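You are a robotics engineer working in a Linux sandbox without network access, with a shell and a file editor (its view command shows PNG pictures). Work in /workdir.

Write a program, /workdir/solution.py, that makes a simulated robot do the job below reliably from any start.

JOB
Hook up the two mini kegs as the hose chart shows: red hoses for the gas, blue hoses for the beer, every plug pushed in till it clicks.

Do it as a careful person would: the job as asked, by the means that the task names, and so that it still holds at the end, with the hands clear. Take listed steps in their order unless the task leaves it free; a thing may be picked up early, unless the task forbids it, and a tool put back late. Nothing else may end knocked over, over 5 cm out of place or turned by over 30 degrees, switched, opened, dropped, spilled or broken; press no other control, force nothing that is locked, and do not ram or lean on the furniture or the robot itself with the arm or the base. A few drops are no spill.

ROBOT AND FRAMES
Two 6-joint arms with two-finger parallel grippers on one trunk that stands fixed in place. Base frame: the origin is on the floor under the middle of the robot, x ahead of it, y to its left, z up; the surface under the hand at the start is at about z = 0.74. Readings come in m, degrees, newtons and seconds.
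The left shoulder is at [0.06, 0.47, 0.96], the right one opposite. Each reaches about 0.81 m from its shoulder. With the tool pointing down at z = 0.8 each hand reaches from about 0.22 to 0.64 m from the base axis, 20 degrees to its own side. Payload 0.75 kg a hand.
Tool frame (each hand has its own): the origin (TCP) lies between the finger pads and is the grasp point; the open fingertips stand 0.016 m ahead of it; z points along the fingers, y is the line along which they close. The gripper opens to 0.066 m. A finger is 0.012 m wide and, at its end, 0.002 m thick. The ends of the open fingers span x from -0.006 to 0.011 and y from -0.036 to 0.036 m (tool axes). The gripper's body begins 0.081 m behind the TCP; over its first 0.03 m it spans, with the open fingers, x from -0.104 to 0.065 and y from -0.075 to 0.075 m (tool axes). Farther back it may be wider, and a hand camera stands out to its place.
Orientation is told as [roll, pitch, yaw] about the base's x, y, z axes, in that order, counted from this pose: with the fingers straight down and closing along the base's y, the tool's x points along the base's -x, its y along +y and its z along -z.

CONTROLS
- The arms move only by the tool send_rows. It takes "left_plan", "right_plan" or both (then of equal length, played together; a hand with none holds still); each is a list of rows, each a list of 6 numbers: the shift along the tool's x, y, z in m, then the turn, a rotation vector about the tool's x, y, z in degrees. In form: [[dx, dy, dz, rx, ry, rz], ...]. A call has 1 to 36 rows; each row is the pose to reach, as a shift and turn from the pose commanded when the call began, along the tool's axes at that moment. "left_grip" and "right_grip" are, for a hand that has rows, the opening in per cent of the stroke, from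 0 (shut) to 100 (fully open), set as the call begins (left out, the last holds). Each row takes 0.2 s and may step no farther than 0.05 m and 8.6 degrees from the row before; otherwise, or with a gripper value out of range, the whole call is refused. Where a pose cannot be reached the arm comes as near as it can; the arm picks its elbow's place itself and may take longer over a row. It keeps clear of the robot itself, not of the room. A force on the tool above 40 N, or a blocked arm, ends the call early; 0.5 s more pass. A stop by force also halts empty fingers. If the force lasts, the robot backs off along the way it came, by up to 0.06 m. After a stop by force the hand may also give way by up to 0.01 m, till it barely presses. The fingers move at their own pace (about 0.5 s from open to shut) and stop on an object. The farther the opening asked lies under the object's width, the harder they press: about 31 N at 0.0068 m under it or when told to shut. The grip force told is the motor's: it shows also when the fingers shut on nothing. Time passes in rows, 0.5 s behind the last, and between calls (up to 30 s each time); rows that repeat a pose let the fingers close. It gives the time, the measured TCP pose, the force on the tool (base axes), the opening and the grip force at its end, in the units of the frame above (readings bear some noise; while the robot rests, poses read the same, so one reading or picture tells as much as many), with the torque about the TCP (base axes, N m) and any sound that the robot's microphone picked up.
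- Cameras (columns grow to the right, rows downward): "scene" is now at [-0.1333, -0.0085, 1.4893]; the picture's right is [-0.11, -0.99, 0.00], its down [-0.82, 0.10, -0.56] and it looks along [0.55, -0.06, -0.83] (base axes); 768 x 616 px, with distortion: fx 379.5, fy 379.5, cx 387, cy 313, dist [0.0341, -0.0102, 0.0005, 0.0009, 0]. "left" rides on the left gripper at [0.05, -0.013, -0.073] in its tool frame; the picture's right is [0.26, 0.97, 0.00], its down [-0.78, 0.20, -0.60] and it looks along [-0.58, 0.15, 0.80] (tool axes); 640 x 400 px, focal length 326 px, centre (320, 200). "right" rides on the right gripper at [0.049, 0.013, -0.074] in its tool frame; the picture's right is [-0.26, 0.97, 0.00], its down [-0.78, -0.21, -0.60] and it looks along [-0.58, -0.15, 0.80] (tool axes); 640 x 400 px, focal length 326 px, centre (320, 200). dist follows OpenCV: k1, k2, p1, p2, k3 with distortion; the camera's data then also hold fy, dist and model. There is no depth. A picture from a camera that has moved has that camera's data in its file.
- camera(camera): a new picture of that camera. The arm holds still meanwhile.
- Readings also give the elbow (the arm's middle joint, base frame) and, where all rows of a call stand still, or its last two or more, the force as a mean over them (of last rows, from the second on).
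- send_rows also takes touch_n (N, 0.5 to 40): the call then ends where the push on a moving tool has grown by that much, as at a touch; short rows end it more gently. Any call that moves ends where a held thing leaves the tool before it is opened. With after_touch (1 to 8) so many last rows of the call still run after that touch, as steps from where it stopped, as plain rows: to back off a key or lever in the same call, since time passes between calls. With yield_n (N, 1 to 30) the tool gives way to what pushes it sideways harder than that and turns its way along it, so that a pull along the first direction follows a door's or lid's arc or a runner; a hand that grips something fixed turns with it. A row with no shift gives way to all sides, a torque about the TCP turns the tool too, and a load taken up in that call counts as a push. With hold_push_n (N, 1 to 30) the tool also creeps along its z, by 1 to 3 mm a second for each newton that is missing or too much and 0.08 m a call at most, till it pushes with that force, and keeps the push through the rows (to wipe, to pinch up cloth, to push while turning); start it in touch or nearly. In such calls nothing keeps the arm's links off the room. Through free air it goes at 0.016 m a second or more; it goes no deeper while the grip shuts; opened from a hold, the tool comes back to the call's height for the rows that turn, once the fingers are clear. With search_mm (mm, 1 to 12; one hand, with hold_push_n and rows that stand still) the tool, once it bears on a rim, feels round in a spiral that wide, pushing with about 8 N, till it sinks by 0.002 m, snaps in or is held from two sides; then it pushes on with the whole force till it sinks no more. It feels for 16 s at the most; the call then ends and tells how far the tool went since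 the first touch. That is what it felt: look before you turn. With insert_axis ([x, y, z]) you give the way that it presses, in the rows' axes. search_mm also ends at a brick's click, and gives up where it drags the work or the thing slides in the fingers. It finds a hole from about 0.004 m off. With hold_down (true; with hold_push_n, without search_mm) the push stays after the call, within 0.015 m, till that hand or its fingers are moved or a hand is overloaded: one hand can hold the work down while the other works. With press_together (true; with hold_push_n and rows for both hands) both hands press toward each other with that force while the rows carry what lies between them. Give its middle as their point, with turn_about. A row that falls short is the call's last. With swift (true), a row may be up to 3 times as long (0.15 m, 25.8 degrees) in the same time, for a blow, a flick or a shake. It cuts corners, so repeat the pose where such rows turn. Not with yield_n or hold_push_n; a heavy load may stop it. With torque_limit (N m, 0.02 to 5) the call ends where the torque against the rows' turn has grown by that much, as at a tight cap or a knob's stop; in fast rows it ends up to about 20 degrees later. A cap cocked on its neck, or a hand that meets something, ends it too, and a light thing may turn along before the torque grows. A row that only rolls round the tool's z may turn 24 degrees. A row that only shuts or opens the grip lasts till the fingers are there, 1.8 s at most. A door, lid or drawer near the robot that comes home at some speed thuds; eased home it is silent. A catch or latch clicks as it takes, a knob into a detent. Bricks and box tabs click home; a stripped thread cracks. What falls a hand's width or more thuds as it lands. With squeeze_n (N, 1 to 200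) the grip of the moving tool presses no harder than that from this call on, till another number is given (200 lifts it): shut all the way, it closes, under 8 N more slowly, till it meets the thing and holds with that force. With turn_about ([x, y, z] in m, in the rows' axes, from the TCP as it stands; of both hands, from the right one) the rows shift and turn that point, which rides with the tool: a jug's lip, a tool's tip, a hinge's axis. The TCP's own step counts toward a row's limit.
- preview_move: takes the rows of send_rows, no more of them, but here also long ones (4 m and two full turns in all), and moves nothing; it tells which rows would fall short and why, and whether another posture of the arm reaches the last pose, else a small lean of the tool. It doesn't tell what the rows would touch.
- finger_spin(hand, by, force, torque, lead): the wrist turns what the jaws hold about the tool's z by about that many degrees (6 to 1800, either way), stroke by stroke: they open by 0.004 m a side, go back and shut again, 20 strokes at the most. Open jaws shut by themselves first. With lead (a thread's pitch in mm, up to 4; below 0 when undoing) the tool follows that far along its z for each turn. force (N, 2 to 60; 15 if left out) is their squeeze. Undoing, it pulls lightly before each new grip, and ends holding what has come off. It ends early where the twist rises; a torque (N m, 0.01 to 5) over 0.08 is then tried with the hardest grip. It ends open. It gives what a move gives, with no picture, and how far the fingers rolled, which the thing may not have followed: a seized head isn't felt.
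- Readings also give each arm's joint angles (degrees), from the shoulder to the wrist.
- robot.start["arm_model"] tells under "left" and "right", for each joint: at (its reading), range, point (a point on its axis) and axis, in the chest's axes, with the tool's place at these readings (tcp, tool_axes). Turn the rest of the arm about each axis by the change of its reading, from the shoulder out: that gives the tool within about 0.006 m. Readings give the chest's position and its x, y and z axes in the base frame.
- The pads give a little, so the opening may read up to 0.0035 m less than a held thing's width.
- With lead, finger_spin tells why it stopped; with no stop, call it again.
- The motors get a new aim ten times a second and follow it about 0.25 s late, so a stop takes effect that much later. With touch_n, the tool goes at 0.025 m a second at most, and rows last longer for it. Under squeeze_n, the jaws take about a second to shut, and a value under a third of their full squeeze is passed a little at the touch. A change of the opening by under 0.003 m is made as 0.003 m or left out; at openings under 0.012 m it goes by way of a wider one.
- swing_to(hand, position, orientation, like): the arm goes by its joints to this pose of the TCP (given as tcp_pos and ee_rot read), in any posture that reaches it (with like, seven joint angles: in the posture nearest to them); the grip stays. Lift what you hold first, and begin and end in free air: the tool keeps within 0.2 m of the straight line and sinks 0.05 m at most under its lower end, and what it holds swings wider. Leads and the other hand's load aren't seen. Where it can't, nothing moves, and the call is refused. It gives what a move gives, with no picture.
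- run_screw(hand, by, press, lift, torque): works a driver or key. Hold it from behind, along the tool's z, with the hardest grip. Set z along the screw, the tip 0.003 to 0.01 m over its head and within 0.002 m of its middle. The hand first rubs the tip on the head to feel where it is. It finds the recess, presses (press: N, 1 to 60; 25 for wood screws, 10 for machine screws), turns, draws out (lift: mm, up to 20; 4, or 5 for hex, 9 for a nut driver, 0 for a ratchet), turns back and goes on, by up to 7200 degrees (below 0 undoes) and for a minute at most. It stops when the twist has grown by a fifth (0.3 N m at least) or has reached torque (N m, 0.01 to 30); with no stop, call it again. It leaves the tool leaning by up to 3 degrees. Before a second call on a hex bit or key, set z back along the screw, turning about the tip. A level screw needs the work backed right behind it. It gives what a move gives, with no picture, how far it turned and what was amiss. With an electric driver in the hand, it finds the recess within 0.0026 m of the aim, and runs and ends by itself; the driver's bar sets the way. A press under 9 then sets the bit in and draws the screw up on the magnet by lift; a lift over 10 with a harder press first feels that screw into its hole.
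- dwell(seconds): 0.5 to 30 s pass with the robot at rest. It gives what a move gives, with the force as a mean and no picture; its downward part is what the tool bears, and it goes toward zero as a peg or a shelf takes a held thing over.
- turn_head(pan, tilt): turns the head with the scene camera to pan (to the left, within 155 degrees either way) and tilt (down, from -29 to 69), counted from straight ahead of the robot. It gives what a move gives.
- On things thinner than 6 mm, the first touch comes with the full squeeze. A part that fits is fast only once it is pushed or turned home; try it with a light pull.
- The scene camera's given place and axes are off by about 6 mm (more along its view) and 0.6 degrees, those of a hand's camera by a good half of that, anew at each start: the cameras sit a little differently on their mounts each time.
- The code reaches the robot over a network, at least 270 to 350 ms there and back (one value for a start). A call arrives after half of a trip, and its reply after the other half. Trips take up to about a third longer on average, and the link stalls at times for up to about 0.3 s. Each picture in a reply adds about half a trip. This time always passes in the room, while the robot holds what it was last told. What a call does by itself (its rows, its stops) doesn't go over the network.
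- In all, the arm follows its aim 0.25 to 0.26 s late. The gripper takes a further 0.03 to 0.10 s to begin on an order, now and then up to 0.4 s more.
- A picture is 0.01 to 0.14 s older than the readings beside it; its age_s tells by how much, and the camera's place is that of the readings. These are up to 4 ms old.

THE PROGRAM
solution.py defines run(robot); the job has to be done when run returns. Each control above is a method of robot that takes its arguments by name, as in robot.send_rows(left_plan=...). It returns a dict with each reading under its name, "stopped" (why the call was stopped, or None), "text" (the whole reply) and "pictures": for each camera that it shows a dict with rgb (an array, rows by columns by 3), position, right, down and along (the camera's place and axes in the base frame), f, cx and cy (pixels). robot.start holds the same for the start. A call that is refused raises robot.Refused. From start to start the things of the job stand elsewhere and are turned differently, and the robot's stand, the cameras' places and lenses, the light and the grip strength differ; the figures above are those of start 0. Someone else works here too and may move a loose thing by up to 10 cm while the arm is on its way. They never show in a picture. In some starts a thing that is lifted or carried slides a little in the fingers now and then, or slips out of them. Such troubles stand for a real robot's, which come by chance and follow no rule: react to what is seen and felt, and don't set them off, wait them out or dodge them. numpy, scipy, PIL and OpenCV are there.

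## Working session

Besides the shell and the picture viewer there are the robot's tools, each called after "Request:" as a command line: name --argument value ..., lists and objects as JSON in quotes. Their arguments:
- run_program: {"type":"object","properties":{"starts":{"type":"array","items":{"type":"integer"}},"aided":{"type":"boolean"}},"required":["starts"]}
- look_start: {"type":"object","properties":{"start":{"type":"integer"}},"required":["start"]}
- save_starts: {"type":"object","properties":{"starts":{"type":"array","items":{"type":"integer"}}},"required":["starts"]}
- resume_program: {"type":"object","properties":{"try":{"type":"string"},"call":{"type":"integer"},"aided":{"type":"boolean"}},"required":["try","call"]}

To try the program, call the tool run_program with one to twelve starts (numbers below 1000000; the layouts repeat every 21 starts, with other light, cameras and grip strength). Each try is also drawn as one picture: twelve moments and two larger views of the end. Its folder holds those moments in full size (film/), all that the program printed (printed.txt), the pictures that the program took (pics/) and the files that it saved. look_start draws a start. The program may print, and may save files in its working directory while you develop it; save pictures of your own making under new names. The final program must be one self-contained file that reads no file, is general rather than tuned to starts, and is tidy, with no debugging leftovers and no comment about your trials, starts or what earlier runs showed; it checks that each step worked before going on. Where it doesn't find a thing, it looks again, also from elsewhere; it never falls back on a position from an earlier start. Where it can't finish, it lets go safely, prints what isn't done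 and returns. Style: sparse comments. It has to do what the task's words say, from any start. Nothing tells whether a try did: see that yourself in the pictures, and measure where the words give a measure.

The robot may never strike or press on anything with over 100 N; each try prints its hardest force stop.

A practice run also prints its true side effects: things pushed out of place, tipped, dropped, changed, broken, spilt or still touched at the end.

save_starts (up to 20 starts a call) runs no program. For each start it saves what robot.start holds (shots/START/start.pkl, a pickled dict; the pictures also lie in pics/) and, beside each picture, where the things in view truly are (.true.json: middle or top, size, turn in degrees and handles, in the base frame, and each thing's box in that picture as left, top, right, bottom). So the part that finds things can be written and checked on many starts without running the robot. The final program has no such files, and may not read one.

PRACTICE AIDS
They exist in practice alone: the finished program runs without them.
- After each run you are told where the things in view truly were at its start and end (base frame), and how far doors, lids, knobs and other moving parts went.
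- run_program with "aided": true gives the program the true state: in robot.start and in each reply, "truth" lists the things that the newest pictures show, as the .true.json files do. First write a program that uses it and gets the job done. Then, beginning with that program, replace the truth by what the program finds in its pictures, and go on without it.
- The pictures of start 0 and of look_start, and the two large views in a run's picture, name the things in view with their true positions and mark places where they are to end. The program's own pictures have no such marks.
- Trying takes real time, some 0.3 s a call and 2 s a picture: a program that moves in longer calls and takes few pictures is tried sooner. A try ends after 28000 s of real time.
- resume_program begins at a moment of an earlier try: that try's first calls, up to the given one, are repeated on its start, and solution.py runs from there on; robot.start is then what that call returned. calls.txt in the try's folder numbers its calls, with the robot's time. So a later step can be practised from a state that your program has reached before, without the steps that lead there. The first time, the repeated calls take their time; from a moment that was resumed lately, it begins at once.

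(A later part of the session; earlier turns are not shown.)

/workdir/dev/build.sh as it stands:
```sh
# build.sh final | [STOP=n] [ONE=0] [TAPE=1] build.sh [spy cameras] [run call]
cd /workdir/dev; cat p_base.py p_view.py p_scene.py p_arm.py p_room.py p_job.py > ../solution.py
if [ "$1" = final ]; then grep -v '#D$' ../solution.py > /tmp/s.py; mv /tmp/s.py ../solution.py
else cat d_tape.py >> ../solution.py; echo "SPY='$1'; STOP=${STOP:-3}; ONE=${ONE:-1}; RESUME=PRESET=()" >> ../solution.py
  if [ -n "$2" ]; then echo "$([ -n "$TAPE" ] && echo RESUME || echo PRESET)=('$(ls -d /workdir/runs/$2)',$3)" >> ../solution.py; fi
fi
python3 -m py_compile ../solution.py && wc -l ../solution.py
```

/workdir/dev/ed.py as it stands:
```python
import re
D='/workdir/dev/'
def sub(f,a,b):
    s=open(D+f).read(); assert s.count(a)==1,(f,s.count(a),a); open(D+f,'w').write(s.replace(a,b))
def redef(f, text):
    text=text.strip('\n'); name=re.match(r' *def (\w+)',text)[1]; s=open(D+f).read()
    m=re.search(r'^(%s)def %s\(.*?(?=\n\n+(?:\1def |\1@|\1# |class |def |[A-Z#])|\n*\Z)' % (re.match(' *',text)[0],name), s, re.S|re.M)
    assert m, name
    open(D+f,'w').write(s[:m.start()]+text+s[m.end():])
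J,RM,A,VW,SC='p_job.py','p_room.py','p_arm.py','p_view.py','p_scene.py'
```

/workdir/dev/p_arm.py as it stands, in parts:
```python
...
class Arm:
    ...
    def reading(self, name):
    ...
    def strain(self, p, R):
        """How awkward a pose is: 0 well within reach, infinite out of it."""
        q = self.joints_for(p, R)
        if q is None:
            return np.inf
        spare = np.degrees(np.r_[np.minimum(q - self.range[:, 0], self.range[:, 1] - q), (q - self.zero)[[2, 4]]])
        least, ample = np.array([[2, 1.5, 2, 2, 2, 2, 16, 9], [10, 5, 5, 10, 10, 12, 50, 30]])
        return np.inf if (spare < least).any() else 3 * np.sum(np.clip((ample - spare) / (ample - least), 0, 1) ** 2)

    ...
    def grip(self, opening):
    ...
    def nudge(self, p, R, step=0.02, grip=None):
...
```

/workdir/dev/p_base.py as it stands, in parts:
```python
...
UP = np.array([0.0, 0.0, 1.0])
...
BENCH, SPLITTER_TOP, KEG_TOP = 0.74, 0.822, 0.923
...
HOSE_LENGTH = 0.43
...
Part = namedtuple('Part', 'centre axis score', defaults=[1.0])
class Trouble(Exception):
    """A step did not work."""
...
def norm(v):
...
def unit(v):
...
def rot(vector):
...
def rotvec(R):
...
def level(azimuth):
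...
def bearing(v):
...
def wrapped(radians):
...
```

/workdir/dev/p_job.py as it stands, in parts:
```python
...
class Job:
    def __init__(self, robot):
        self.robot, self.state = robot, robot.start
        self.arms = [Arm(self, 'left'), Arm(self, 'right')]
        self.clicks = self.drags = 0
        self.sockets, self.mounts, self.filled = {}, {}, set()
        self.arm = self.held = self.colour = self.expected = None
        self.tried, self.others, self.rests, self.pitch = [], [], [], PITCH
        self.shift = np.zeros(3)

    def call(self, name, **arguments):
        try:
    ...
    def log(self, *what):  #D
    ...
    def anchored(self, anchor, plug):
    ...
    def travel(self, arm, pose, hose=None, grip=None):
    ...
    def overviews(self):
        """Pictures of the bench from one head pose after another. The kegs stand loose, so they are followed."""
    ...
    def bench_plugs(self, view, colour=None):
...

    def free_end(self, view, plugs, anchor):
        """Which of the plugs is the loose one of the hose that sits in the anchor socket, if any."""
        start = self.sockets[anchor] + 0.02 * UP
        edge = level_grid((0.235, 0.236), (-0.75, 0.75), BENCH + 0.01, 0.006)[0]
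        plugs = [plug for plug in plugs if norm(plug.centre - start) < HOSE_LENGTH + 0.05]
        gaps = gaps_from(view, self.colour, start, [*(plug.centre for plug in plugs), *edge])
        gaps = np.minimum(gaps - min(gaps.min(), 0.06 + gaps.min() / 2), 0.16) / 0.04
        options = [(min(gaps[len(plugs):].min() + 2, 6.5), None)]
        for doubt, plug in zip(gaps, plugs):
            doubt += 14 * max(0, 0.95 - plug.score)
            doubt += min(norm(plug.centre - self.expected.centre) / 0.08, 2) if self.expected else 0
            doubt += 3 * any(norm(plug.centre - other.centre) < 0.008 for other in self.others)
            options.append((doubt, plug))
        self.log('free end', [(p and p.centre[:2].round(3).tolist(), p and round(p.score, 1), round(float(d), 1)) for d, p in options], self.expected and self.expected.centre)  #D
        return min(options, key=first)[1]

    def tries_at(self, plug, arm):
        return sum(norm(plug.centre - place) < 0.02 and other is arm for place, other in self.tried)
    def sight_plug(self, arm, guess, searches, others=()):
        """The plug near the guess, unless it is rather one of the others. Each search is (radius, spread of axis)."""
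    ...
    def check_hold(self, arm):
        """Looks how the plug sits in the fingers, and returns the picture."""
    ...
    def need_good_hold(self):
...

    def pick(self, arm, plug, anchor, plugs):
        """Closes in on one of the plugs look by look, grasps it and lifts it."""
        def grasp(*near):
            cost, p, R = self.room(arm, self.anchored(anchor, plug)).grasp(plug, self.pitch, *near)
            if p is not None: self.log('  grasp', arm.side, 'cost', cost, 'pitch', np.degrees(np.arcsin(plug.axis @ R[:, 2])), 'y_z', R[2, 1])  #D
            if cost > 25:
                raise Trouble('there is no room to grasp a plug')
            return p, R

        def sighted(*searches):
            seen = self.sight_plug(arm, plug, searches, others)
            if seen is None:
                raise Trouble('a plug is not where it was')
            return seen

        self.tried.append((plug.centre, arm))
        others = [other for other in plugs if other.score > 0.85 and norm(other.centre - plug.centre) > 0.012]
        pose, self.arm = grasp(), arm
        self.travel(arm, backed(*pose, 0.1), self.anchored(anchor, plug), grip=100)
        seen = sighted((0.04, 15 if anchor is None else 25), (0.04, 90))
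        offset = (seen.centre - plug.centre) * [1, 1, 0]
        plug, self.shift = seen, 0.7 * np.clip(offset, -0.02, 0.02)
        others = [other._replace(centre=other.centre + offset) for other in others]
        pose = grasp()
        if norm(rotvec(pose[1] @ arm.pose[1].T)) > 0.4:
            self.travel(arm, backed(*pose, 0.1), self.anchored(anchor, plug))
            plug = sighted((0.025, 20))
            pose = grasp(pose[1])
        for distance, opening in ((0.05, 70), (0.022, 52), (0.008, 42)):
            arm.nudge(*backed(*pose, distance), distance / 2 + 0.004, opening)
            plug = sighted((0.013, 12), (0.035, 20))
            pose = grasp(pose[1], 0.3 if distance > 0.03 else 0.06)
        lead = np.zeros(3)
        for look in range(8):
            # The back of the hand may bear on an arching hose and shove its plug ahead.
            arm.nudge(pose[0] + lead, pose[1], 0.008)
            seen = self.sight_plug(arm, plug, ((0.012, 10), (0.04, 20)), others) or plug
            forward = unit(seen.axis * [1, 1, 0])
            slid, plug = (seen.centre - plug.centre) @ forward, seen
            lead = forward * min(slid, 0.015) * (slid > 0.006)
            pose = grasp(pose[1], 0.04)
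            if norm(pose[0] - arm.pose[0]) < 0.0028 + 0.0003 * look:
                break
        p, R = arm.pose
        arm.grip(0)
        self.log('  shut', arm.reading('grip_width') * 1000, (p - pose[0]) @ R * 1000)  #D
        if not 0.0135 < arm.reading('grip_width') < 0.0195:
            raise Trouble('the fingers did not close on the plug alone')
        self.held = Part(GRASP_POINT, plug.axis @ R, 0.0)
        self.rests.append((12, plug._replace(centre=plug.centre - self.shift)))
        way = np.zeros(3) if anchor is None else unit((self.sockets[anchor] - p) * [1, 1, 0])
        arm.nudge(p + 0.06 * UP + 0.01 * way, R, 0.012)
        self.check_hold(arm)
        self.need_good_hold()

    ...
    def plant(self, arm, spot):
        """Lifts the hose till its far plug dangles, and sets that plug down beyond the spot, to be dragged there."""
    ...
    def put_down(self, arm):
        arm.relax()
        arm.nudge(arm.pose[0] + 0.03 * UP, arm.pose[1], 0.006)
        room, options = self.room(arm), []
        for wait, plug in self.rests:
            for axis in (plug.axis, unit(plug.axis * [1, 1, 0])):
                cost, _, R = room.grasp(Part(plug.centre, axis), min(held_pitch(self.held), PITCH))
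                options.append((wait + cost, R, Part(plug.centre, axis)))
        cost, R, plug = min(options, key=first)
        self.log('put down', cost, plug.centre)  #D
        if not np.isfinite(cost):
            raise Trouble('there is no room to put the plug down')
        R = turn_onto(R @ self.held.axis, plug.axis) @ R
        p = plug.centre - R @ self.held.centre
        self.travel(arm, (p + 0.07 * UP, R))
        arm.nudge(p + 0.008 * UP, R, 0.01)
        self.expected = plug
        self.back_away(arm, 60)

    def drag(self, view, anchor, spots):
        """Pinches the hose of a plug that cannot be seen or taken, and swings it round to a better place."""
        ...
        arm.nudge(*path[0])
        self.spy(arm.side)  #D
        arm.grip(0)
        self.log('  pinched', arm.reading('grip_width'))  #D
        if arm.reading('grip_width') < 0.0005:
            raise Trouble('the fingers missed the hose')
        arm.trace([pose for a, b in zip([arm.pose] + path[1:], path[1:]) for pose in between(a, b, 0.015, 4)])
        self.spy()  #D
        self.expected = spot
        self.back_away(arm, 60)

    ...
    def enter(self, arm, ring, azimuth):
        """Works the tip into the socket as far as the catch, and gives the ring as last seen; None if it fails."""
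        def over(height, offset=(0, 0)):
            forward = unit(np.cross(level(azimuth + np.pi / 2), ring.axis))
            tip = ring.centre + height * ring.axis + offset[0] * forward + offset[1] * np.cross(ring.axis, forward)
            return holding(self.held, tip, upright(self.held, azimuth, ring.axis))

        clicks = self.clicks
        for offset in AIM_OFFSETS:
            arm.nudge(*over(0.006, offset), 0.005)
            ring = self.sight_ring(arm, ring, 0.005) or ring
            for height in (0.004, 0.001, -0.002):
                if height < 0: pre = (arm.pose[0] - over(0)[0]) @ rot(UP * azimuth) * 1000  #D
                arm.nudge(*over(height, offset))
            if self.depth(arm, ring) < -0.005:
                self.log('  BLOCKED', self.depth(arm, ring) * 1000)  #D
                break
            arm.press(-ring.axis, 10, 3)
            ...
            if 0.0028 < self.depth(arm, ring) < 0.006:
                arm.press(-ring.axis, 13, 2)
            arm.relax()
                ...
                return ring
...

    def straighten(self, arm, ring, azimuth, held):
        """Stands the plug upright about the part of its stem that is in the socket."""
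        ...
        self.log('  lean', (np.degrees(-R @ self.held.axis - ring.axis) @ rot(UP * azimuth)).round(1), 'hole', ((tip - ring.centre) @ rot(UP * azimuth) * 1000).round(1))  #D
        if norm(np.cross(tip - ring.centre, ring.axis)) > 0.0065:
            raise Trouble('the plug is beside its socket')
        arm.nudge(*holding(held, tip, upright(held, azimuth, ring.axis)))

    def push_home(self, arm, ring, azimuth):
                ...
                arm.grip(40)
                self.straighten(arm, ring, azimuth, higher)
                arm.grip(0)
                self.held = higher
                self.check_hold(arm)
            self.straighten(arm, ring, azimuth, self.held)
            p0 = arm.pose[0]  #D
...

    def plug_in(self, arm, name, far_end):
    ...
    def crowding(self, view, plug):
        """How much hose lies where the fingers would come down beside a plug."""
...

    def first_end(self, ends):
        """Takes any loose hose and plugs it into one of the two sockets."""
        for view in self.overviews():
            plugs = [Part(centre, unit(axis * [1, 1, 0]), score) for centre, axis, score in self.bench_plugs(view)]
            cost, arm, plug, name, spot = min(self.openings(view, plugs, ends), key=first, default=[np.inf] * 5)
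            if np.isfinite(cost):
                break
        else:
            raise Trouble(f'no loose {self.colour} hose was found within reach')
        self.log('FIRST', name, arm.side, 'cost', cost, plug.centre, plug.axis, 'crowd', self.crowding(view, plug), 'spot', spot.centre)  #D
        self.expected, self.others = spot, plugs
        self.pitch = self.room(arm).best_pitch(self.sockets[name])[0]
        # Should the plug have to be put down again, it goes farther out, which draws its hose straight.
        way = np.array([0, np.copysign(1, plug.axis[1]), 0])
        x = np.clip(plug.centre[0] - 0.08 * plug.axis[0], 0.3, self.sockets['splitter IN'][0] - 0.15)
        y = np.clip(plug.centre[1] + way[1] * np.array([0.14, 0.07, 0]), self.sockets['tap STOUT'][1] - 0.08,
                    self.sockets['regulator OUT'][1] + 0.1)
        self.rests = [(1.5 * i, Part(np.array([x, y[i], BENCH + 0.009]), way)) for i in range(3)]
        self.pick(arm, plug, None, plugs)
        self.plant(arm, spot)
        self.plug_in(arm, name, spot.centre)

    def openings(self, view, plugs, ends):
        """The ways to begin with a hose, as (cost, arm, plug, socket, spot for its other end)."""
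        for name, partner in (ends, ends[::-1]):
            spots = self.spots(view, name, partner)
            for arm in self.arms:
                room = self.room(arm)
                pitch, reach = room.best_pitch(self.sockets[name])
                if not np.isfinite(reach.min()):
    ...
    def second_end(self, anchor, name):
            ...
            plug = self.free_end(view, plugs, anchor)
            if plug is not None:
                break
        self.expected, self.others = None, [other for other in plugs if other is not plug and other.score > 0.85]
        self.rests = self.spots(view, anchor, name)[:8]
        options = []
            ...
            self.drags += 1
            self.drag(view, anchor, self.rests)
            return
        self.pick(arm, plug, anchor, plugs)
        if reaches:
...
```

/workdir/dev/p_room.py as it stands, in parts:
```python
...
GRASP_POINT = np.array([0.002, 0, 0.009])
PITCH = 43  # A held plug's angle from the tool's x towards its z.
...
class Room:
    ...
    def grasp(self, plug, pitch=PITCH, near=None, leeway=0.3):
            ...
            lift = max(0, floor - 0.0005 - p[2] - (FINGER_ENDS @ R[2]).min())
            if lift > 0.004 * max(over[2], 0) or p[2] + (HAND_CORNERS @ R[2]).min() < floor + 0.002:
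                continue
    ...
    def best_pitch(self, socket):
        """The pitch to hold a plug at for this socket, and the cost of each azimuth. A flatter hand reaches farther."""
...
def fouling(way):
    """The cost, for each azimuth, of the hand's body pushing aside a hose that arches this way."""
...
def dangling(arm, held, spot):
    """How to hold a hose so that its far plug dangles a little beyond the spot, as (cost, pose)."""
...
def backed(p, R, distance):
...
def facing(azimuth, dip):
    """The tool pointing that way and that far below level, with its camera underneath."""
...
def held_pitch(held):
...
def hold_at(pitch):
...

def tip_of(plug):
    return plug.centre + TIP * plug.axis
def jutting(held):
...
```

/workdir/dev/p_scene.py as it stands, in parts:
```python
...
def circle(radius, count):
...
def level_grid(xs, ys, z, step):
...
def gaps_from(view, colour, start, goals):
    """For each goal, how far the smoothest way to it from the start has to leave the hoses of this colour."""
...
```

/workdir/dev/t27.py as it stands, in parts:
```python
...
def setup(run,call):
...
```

```bash
cd /workdir/dev; cp p_job.py old_job.py; cp p_room.py old_room.py; cp p_arm.py old_arm.py; python3 - <<'E'
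exec(open('/workdir/dev/ed.py').read())
sub(A,"[[2, 1.5, 2, 2, 2, 2, 16, 9], [10, 5, 5, 10, 10, 12, 50, 30]]","[[2, 1.5, 2, 20, 2, 4, 16, 9], [10, 5, 5, 40, 10, 14, 50, 30]]")
sub(RM,"if lift > 0.004 * max(over[2], 0)","if lift > 0.0055 * max(over[2], 0)")
sub(RM,"def tip_of(plug):","""def headed(plug, azimuth, limit=np.pi):
    return plug._replace(axis=rot(UP * np.clip(wrapped(azimuth - bearing(plug.axis)), -limit, limit)) @ plug.axis)


def tip_of(plug):""")
sub(J,"self.tried, self.others, self.rests, self.pitch = [], [], [], PITCH","self.tried, self.doubts, self.rests, self.pitch = [], [], [], PITCH")
redef(J,'''
    def free_end(self, view, plugs, anchor):
        """Which of the plugs is the loose one of the hose that sits in the anchor socket, if any."""
        start = self.sockets[anchor] + 0.02 * UP
        edge = level_grid((0.235, 0.236), (-0.75, 0.75), BENCH + 0.01, 0.006)[0]
        plugs = [plug for plug in plugs if norm(plug.centre - start) < HOSE_LENGTH + 0.05]
        gaps = gaps_from(view, self.colour, start, [*(plug.centre for plug in plugs), *edge])
        gaps = np.minimum(gaps - min(gaps.min(), 0.06 + gaps.min() / 2), 0.16) / 0.04
        options = [(min(gaps[len(plugs):].min() + 2, 6.5), None)]
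        for doubt, plug in zip(gaps, plugs):
            doubt += 10 * max(0, 0.95 - plug.score) + max(0, 0.2 - norm((plug.centre - start)[:2])) / 0.04
            doubt += min(norm(plug.centre - self.expected) / 0.08, 2)
            doubt += max(weight * np.clip(1.6 - norm(plug.centre - place) / 0.01, 0, 1) for weight, place in self.doubts)
            options.append((doubt, plug))
        self.log('free end', [(p and p.centre[:2].round(3).tolist(), p and round(p.score, 1), round(float(d), 1)) for d, p in options], self.expected)  #D
        return min(options, key=first)[1]
''')
sub(J,"        self.expected = plug\n","        self.expected = plug.centre\n")
sub(J,"        self.expected = spot\n","        self.expected = spot.centre\n")
sub(J,"        self.expected, self.others = spot, plugs\n","")
sub(J,'''    def pick(self, arm, plug, anchor, plugs):
''','''    def heading(self, arm, plug, anchor):
        """Which way the hand is to face: a little askew where the hose arches, so that the lump passes beside it."""
        own = bearing(plug.axis)
        if anchor is None:
            return own
        curl = wrapped(own - bearing(plug.centre - self.sockets[anchor]))
        askew = own + np.copysign(max(0.12, 0.28 - abs(curl) / 7), curl)
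        room = self.room(arm, self.anchored(anchor, plug))
        return min((askew, own), key=lambda way: room.grasp(headed(plug, way), self.pitch)[0] + 4 * (way == own))

    def pick(self, arm, plug, anchor, plugs):
''')
redef(J,'''
    def pick(self, arm, plug, anchor, plugs):
        """Closes in on one of the plugs look by look, grasps it and lifts it."""
        def grasp(*near):
            room = self.room(arm, self.anchored(anchor, plug))
            cost, p, R = room.grasp(headed(plug, heading, 0.42), self.pitch, *near)
            if p is not None: self.log('  grasp', arm.side, 'cost', cost, 'pitch', np.degrees(np.arcsin(plug.axis @ R[:, 2])), 'y_z', R[2, 1], 'skew', np.degrees(wrapped(heading - bearing(plug.axis))))  #D
            if cost > limit:
                raise Trouble('there is no room to grasp a plug')
            return p, R

        def sighted(*searches):
            seen = self.sight_plug(arm, plug, searches, others)
            if seen is None:
                self.doubts.append((3, plug.centre))
                raise Trouble('a plug is not where it was')
            return seen

        limit, heading = min(27 + 8 * self.tries_at(plug, arm), 50), self.heading(arm, plug, anchor)
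        self.tried.append((plug.centre, arm))
        others = [other for other in plugs if other.score > 0.85 and norm(other.centre - plug.centre) > 0.012]
        pose, self.arm = grasp(), arm
        self.travel(arm, backed(*pose, 0.1), self.anchored(anchor, plug), grip=100)
        seen = sighted((0.04, 15 if anchor is None else 25), (0.04, 90))
        offset = (seen.centre - plug.centre) * [1, 1, 0]
        plug, self.shift = seen, 0.7 * np.clip(offset, -0.02, 0.02)
        others = [other._replace(centre=other.centre + offset) for other in others]
        heading = self.heading(arm, plug, anchor)
        pose = grasp()
        if norm(rotvec(pose[1] @ arm.pose[1].T)) > 0.4:
            self.travel(arm, backed(*pose, 0.1), self.anchored(anchor, plug))
            plug = sighted((0.025, 20))
            pose = grasp(pose[1])
        for distance, opening in ((0.05, 70), (0.022, 54), (0.008, 42 if anchor is None else 46)):
            arm.nudge(*backed(*pose, distance), distance / 2 + 0.004, opening)
            plug = sighted((0.013, 12), (0.035, 20))
            if anchor is None:
                heading = bearing(plug.axis)
            pose = grasp(pose[1], 0.3 if distance > 0.03 else 0.06)
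        lead = np.zeros(3)
        for look in range(8):
            # The back of the hand may bear on an arching hose and shove its plug ahead.
            arm.nudge(pose[0] + lead, pose[1], 0.008)
            seen = self.sight_plug(arm, plug, ((0.012, 10), (0.04, 20)), others) or plug
            forward = unit(seen.axis * [1, 1, 0])
            slid, plug = (seen.centre - plug.centre) @ forward, seen
            lead = forward * min(slid, 0.015) * (slid > 0.006)
            pose = grasp(pose[1], 0.04)
            if norm(pose[0] - arm.pose[0]) < 0.0028 + 0.0003 * look:
                break
        p, R = arm.pose
        arm.grip(0)
        self.log('  shut', arm.reading('grip_width') * 1000, (p - pose[0]) @ R * 1000)  #D
        if not 0.0135 < arm.reading('grip_width') < 0.0205:
            raise Trouble('the fingers did not close on the plug alone')
        self.held = Part(GRASP_POINT, unit(plug.axis @ R * [1, 0, 1]), 0.0)
        self.rests.append((12, plug._replace(centre=plug.centre - self.shift)))
        way = np.zeros(3) if anchor is None else unit((self.sockets[anchor] - p) * [1, 1, 0])
        arm.nudge(p + 0.06 * UP + 0.01 * way, R, 0.012)
        self.check_hold(arm)
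        self.need_good_hold()
''')
sub(J,'''        if norm(np.cross(tip - ring.centre, ring.axis)) > 0.0065:
            raise Trouble('the plug is beside its socket')
''','''        if norm(np.cross(tip - ring.centre, ring.axis)) > leeway:
            raise Trouble('the plug is beside its socket')
''')
sub(J,"def straighten(self, arm, ring, azimuth, held):","def straighten(self, arm, ring, azimuth, held, leeway):")
sub(J,'''        clicks = self.clicks
        for force, sway in ((16, 0), (18, 2.5), (20, 4), (24, 2), (24, 4), (28, 3)):
            if jutting(self.held) < 0.017 or abs(held_pitch(self.held) - self.pitch) > 10:
''','''        clicks, leeway = self.clicks, 0.0065
        for force, sway in ((16, 0), (18, 2.5), (20, 4), (24, 2), (24, 4), (28, 3)):
            if jutting(self.held) < 0.017 or abs(held_pitch(self.held) - self.pitch) > (10 if force > 18 else 16):
''')
sub(J,'''                self.straighten(arm, ring, azimuth, higher)
                arm.grip(0)
                self.held = higher
''','''                self.straighten(arm, ring, azimuth, higher, leeway)
                arm.grip(0)
                self.held, leeway = higher, 0.012
''')
sub(J,"self.straighten(arm, ring, azimuth, self.held)","self.straighten(arm, ring, azimuth, self.held, leeway)")
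redef(J,'''
    def first_end(self, ends):
        """Plugs any loose hose into one of the two sockets, or first draws out one that lies in a tight place."""
        for view in self.overviews():
            plugs = [Part(centre, unit(axis * [1, 1, 0]), score) for centre, axis, score in self.bench_plugs(view)]
            grasps = [(self.room(arm).grasp(plug)[0] + 12 * self.crowding(view, plug) + 3 * self.tries_at(plug, arm)
                       + 30 * max(0, 0.95 - plug.score), arm, plug) for arm in self.arms for plug in plugs]
            easiest = min(grasps, key=first, default=[np.inf])
            if np.isfinite(easiest[0]):
                break
        else:
            raise Trouble(f'no loose {self.colour} hose was found within reach')
        _, grasp, name, spot = min(self.openings(view, grasps, ends), key=first, default=(0, [np.inf], None, None))
        tight = grasp[0] > max(easiest[0] + 8, 16)
        cost, arm, plug = easiest if tight else grasp
        self.log('FIRST', name, arm.side, 'cost', _, cost, 'TIGHT' * int(tight), plug.centre, plug.axis, 'spot', spot and spot.centre)  #D
        self.pitch = PITCH if tight else self.room(arm).best_pitch(self.sockets[name])[0]
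        # Should the plug be put down again, it goes farther out, which draws its hose straight.
        way = np.array([0, np.copysign(1, plug.axis[1]), 0])
        x = np.clip(plug.centre[0] - 0.08 * plug.axis[0], 0.3, self.sockets['splitter IN'][0] - 0.15)
        y = np.clip(plug.centre[1] + way[1] * np.array([0.14, 0.07, 0]), self.sockets['tap STOUT'][1] - 0.08,
                    self.sockets['regulator OUT'][1] + 0.1)
        self.rests = [(1.5 * i, Part(np.array([x, y[i], BENCH + 0.009]), way)) for i in range(3)]
        self.pick(arm, plug, None, plugs)
        if not tight:
            self.expected, self.doubts = spot.centre, [(7, other.centre) for other in plugs]
            self.plant(arm, spot)
            self.plug_in(arm, name, spot.centre)
''')
redef(J,'''
    def openings(self, view, grasps, ends):
        """The ways to begin with a hose, as (cost, grasp, socket, spot for its other end)."""
        for name, partner in (ends, ends[::-1]):
            spots = self.spots(view, name, partner)
            dislike = 2 * ('BEER' in name) + ('splitter' in name)
            for arm in self.arms:
                pitch, reach = self.room(arm).best_pitch(self.sockets[name])
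                ways = [(wait + min(reach + fouling(spot.axis)) + dangling(arm, hold_at(pitch - 3), spot)[0], spot)
                        for wait, spot in spots if wait < spots[0][0] + 10 and np.isfinite(reach.min())]
                for grasp, (bother, spot) in itertools.product(grasps, ways):
                    cost = grasp[0] + bother + dislike + 5 * (grasp[2].axis[1] * spot.axis[1] > 0)
                    if grasp[1] is arm and np.isfinite(cost):
                        yield cost, grasp, name, spot
''')
sub(J,"        self.expected, self.others = None, [other for other in plugs if other is not plug and other.score > 0.85]\n",
      "        self.doubts += [(3, other.centre) for other in plugs if other is not plug and other.score > 0.85]\n")
sub(J,'''        if plug is not None:
            heading, outward''','''        if plug is not None:
            self.expected = plug.centre
            heading, outward''')
E
grep -n "expected\|self.others\|doubts" p_job.py | cut -c1-140; cat d_tape.py
```

```text
17:        self.arm = self.held = self.colour = self.expected = None
18:        self.tried, self.doubts, self.rests, self.pitch = [], [], [], PITCH
161:            doubt += min(norm(plug.centre - self.expected) / 0.08, 2)
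162:            doubt += max(weight * np.clip(1.6 - norm(plug.centre - place) / 0.01, 0, 1) for weight, place in self.doubts)
164:        self.log('free end', [(p and p.centre[:2].round(3).tolist(), p and round(p.score, 1), round(float(d), 1)) for d, p in options], 
244:        """Brings the plug over the socket look by look, till the ring is seen where it was expected."""
291:                self.doubts.append((3, plug.centre))
386:        self.expected = plug.centre
427:        self.expected = spot.centre
588:            self.expected, self.doubts = spot.centre, [(7, other.centre) for other in plugs]
613:        self.doubts += [(3, other.centre) for other in plugs if other is not plug and other.score > 0.85]
617:            self.expected = plug.centre


import pickle, os, time
class Tape:
    """Development only: records replies, and replays an earlier try up to a call."""
    def __init__(self, robot, old=None, upto=0):
        self.robot, self.n, self.old = robot, 0, []
        self.Refused = getattr(robot, 'Refused', KeyError)
        self.out = open('tape.pkl', 'wb') if robot is not None else None
        if old:
            f = open(old + '/tape.pkl', 'rb')
            while len(self.old) <= upto:
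                try: self.old.append(pickle.load(f))
                except EOFError: break
            self.start = self.keep(self.old.pop(0))
        else:
            self.start = self.keep(('start', None, self.pack(robot.start)))
    def pack(self, r):
        if isinstance(r, str): return r
        r = dict(r); r['pictures'] = {k: dict(v, rgb=cv2.imencode('.png', np.asarray(v['rgb']))[1]) for k, v in (r.get('pictures') or {}).items()}
        return r
    def keep(self, e):
        if self.out: pickle.dump(e, self.out); self.out.flush()
        if isinstance(e[2], str): raise self.Refused(e[2])
        r = dict(e[2]); r['pictures'] = {k: dict(v, rgb=cv2.imdecode(v['rgb'], -1)) for k, v in r['pictures'].items()}
        return r
    def real(self, tag, name, a):
        self.n += 1
        try: r = self.pack(getattr(self.robot, name)(**a))
        except self.Refused as e: r = str(e)
        return self.keep((tag, a, r))
    def skip(self):
        while self.old and self.old[0][0] == 'spy':
            self.n += 1; self.keep(self.old.pop(0))
    def spy(self, camera):
        if self.old and self.old[0][0] == 'spy':
            self.n += 1; return self.keep(self.old.pop(0))
        if not self.old and self.robot is not None and camera in SPY: return self.real('spy', 'camera', dict(camera=camera))
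        return {}
    def __getattr__(self, name):
        def call(**a):
            self.skip()
            if self.old:
                self.n += 1; e = self.old.pop(0)
                assert e[0] == name, ('replay differs', self.n, e[0], name)
                return self.keep(e)
            if self.robot is None: raise SystemExit
            return self.real(name, name, a)
        return call
_run = run
def run(robot):
    np.set_printoptions(precision=4, suppress=True, linewidth=220, legacy='1.25')
    try:
        _run(Tape(robot, *RESUME))
    except Exception:
        import traceback; print(traceback.format_exc())
    print('\n' * 30 + ' ' * 3000)
def preset(robot, folder, call):
    """Development only: goes on from the state of an earlier try, whatever the program has become since."""
    f, T = open(folder + '/tape.pkl', 'rb'), []
    while len(T) <= call: T.append(pickle.load(f))
    tape = Tape.__new__(Tape)
    tape.robot, tape.n, tape.old, tape.Refused, tape.out = robot, call, [], robot.Refused, open('tape.pkl', 'wb')
    E = [tape.keep(e) if not isinstance(e[2], str) else {} for e in T]
    tape.start = E[0]
    job = Job(tape)
    L = [l for l in open(folder + '/printed.txt').read().split('\n') if l[:3].strip().isdigit() and int(l[:3]) <= call]
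    print('\n'.join(l for l in L if ' survey ' in l or 'SEATED' in l or ' mount ' in l))
    for e in E: job.state = {**job.state, **e}
    job.sockets = find_sockets(View(E[[int(l[:3]) for l in L if ' survey ' in l][-1]]['pictures']['scene']))[0]
    job.filled = {l.split('SEATED ')[1].strip() for l in L if 'SEATED' in l}
    for arm in job.arms:
        l = [l for l in L if ' mount ' + arm.side in l][-1]
        job.mounts[arm.side] = np.array(l.split('[')[1].split(']')[0].split(), float) / 1000
        view = View(E[0]['pictures'][arm.side]); arm.eye = arm.eye + view.R @ job.mounts[arm.side] @ Arm(Job(tape), arm.side).pose[1]
        arm.aim = arm.pose
    for hose in HOSES:
        if not job.filled.issuperset(hose[1:]):
            job.connect(*hose)
            if ONE: break
    job.look('scene')
if os.environ.get('X') is None:
    _full = run
    def run(robot):
        if not PRESET: return _full(robot)
        np.set_printoptions(precision=4, suppress=True, linewidth=220, legacy='1.25')
        try: preset(robot, *PRESET)
        except Exception:
            import traceback; print(traceback.format_exc())
        print('\n' * 30 + ' ' * 3000)
```

```bash
cd /workdir/dev; python3 - <<'E'
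exec(open('/workdir/dev/ed.py').read())
sub(J,"self.arm = self.held = self.colour = self.expected = None","self.arm = self.held = self.colour = None")
sub(J,"        self.shift = np.zeros(3)\n\n    def call","        self.shift, self.expected = np.zeros(3), np.zeros(3)\n\n    def call")
sub(J,"doubt += max(weight * np.clip(1.6 - norm(plug.centre - place) / 0.01, 0, 1) for weight, place in self.doubts)",
      "doubt += max((weight * np.clip(1.6 - norm(plug.centre - place) / 0.01, 0, 1)\n                          for weight, place in self.doubts), default=0)")
sub(J,"        self.doubts += [(3, other.centre) for other in plugs if other is not plug and other.score > 0.85]\n","")
sub(J,"            self.expected = plug.centre\n            heading, outward","            heading, outward")
sub(J,'''            self.drag(view, anchor, self.rests)
''','''            self.drag(view, anchor, self.rests)
            self.doubts += [(4, other.centre) for other in plugs]
''')
sub(J,"self.doubts.append((3, plug.centre))","self.doubts.append((1 + self.tries_at(plug, arm), plug.centre))")
sub(J,'''        offset = (seen.centre - plug.centre) * [1, 1, 0]
''','''        offset = (seen.centre - plug.centre) * [1, 1, 0]
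        self.expected = plug.centre
        self.doubts += [(3, other.centre) for other in others]
''')
E
cat > t34.py <<'E'
from t27 import *
T,j,L=setup('040_start18',404)
j.colour='red'; j.log=lambda *a: print(*a); j.tried=[]
for l in L:
    if l.split()[:1] and l.split()[0].isdigit() and 398<int(l.split()[0])<408: print(l[:330])
n=max(i for i in range(406) if T[i][0]=='camera' and 'scene' in T[i][2]['pictures'])
v=V(T[n],'scene'); print(n, j.sockets['splitter STOUT'])
spots=j.spots(v,'splitter STOUT','stout keg GAS')[:8]
import inspect
src=open('p_job.py').read()
j.travel=lambda *a,**k: 1/0
socket=j.sockets['splitter STOUT']; middle = socket * [1, 1, 0] + (BENCH + 0.03) * UP
radii, ways = np.arange(0.38, 0.15, -0.025), circle(1, 360)[95:266]
places = middle + radii[:, None, None] * ways
gaps = gaps_from(v, 'red', socket + 0.02 * UP, places.reshape(-1, 3)).reshape(len(radii), -1)
for r,g in zip(radii,gaps):
    a=bearing(ways[g.argmin()]); p=middle+r*level(a)-0.008*UP
    print(round(r,3),g.min().round(3),p,[[round(j.room(arm).cost(p,facing(a+flip,dip),weight=30),1) for flip in (0,np.pi) for dip in (1.57,1.1)] for arm in j.arms])
cv2.imwrite('/workdir/v/m.png',cv2.resize(v.rgb[170:400,200:600,::-1],None,fx=2.5,fy=2.5,interpolation=cv2.INTER_CUBIC))
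E
python3 t34.py
```

```text
399  803   shut 0.0 [-0.3633 -1.3512  0.0389]
399  803 TROUBLE the fingers did not close on the plug alone
400  803   spy scene [([0.57, 0.103, 0.832], 2, 1.0), ([0.466, -0.279, 0.752], 68, 163.0), ([0.57, 0.155, 0.832], 0, -2.0), ([0.55, -0.007, 0.933], 2, 112.0)]
403  809 travel right [ 0.25 -0.45  1.1 ] cost 0.324 gap 0.029
405  814 free end [(None, None, 6.0), ([0.466, 0.198], 1.1, 6.0), ([0.486, -0.274], 1.1, 0.7), ([0.528, -0.282], 1.1, 0.0)] None
405  814 SECOND stout keg GAS right cost 85.37 True [ 0.528 -0.282  0.75 ]
405  814 TROUBLE the loose end of a hose was not found
406  814   spy scene [([0.57, 0.103, 0.832], 2, 1.0), ([0.524, -0.281, 0.752], 69, 176.0), ([0.57, 0.155, 0.832], 0, -2.0), ([0.55, -0.007, 0.933], 2, 112.0)]
407  814 free end [(None, None, 6.0), ([0.466, 0.198], 1.1, 6.3), ([0.486, -0.274], 1.1, 4.1), ([0.528, -0.282], 1.1, 0.4), ([0.58, -0.17], 0.6, 5.6)] None
407  814 SECOND stout keg GAS right cost 85.37 True [ 0.528 -0.282  0.75 ]
407  814 TROUBLE the loose end of a hose was not found
405 [0.569 0.103 0.822]
0.38 0.112 [ 0.503 -0.271  0.762] [[inf, inf, inf, inf], [np.float64(106.3), np.float64(238.3), np.float64(91.1), np.float64(119.0)]]
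0.355 0.101 [ 0.513 -0.248  0.762] [[inf, inf, inf, inf], [np.float64(157.2), np.float64(352.1), np.float64(148.9), np.float64(145.9)]]
0.33 0.097 [ 0.523 -0.224  0.762] [[inf, inf, inf, inf], [np.float64(279.5), np.float64(344.0), np.float64(278.7), np.float64(174.8)]]
0.305 0.096 [ 0.532 -0.2    0.762] [[inf, inf, inf, inf], [np.float64(320.5), inf, np.float64(320.5), np.float64(258.4)]]
0.28 0.095 [ 0.54  -0.175  0.762] [[inf, inf, inf, inf], [np.float64(299.6), inf, np.float64(300.4), np.float64(333.6)]]
0.255 0.091 [ 0.542 -0.151  0.762] [[inf, inf, inf, inf], [np.float64(186.5), inf, np.float64(197.2), np.float64(366.4)]]
0.23 0.104 [ 0.549 -0.126  0.762] [[inf, inf, inf, inf], [inf, inf, inf, np.float64(327.7)]]
0.205 0.117 [ 0.548 -0.101  0.762] [[inf, inf, inf, inf], [inf, inf, inf, np.float64(242.9)]]
0.18 0.119 [ 0.553 -0.076  0.762] [[inf, inf, inf, inf], [inf, inf, inf, np.float64(142.0)]]
0.155 0.112 [0.555 0.257 0.762] [[np.float64(136.8), np.float64(136.0), np.float64(129.3), np.float64(197.2)], [inf, inf, inf, inf]][ WARN:0@4.045] global loadsave.cpp:1063 imwrite_ Unsupported depth image for selected encoder is fallbacked to CV_8U.
```

View /workdir/v/m.png

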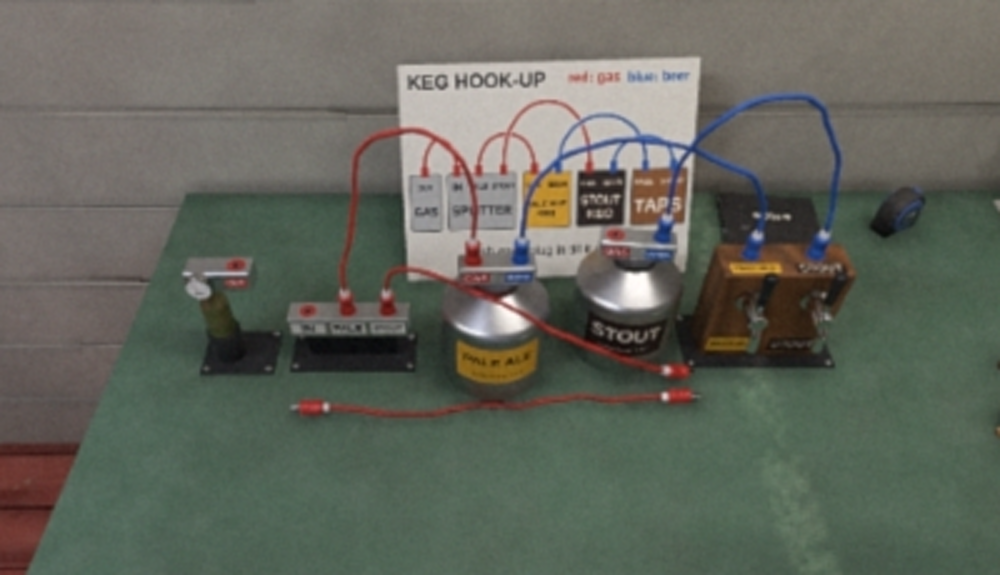

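```bash
cd /workdir/dev; STOP=10 sh build.sh scene
```

```text
1741 ../solution.py
```

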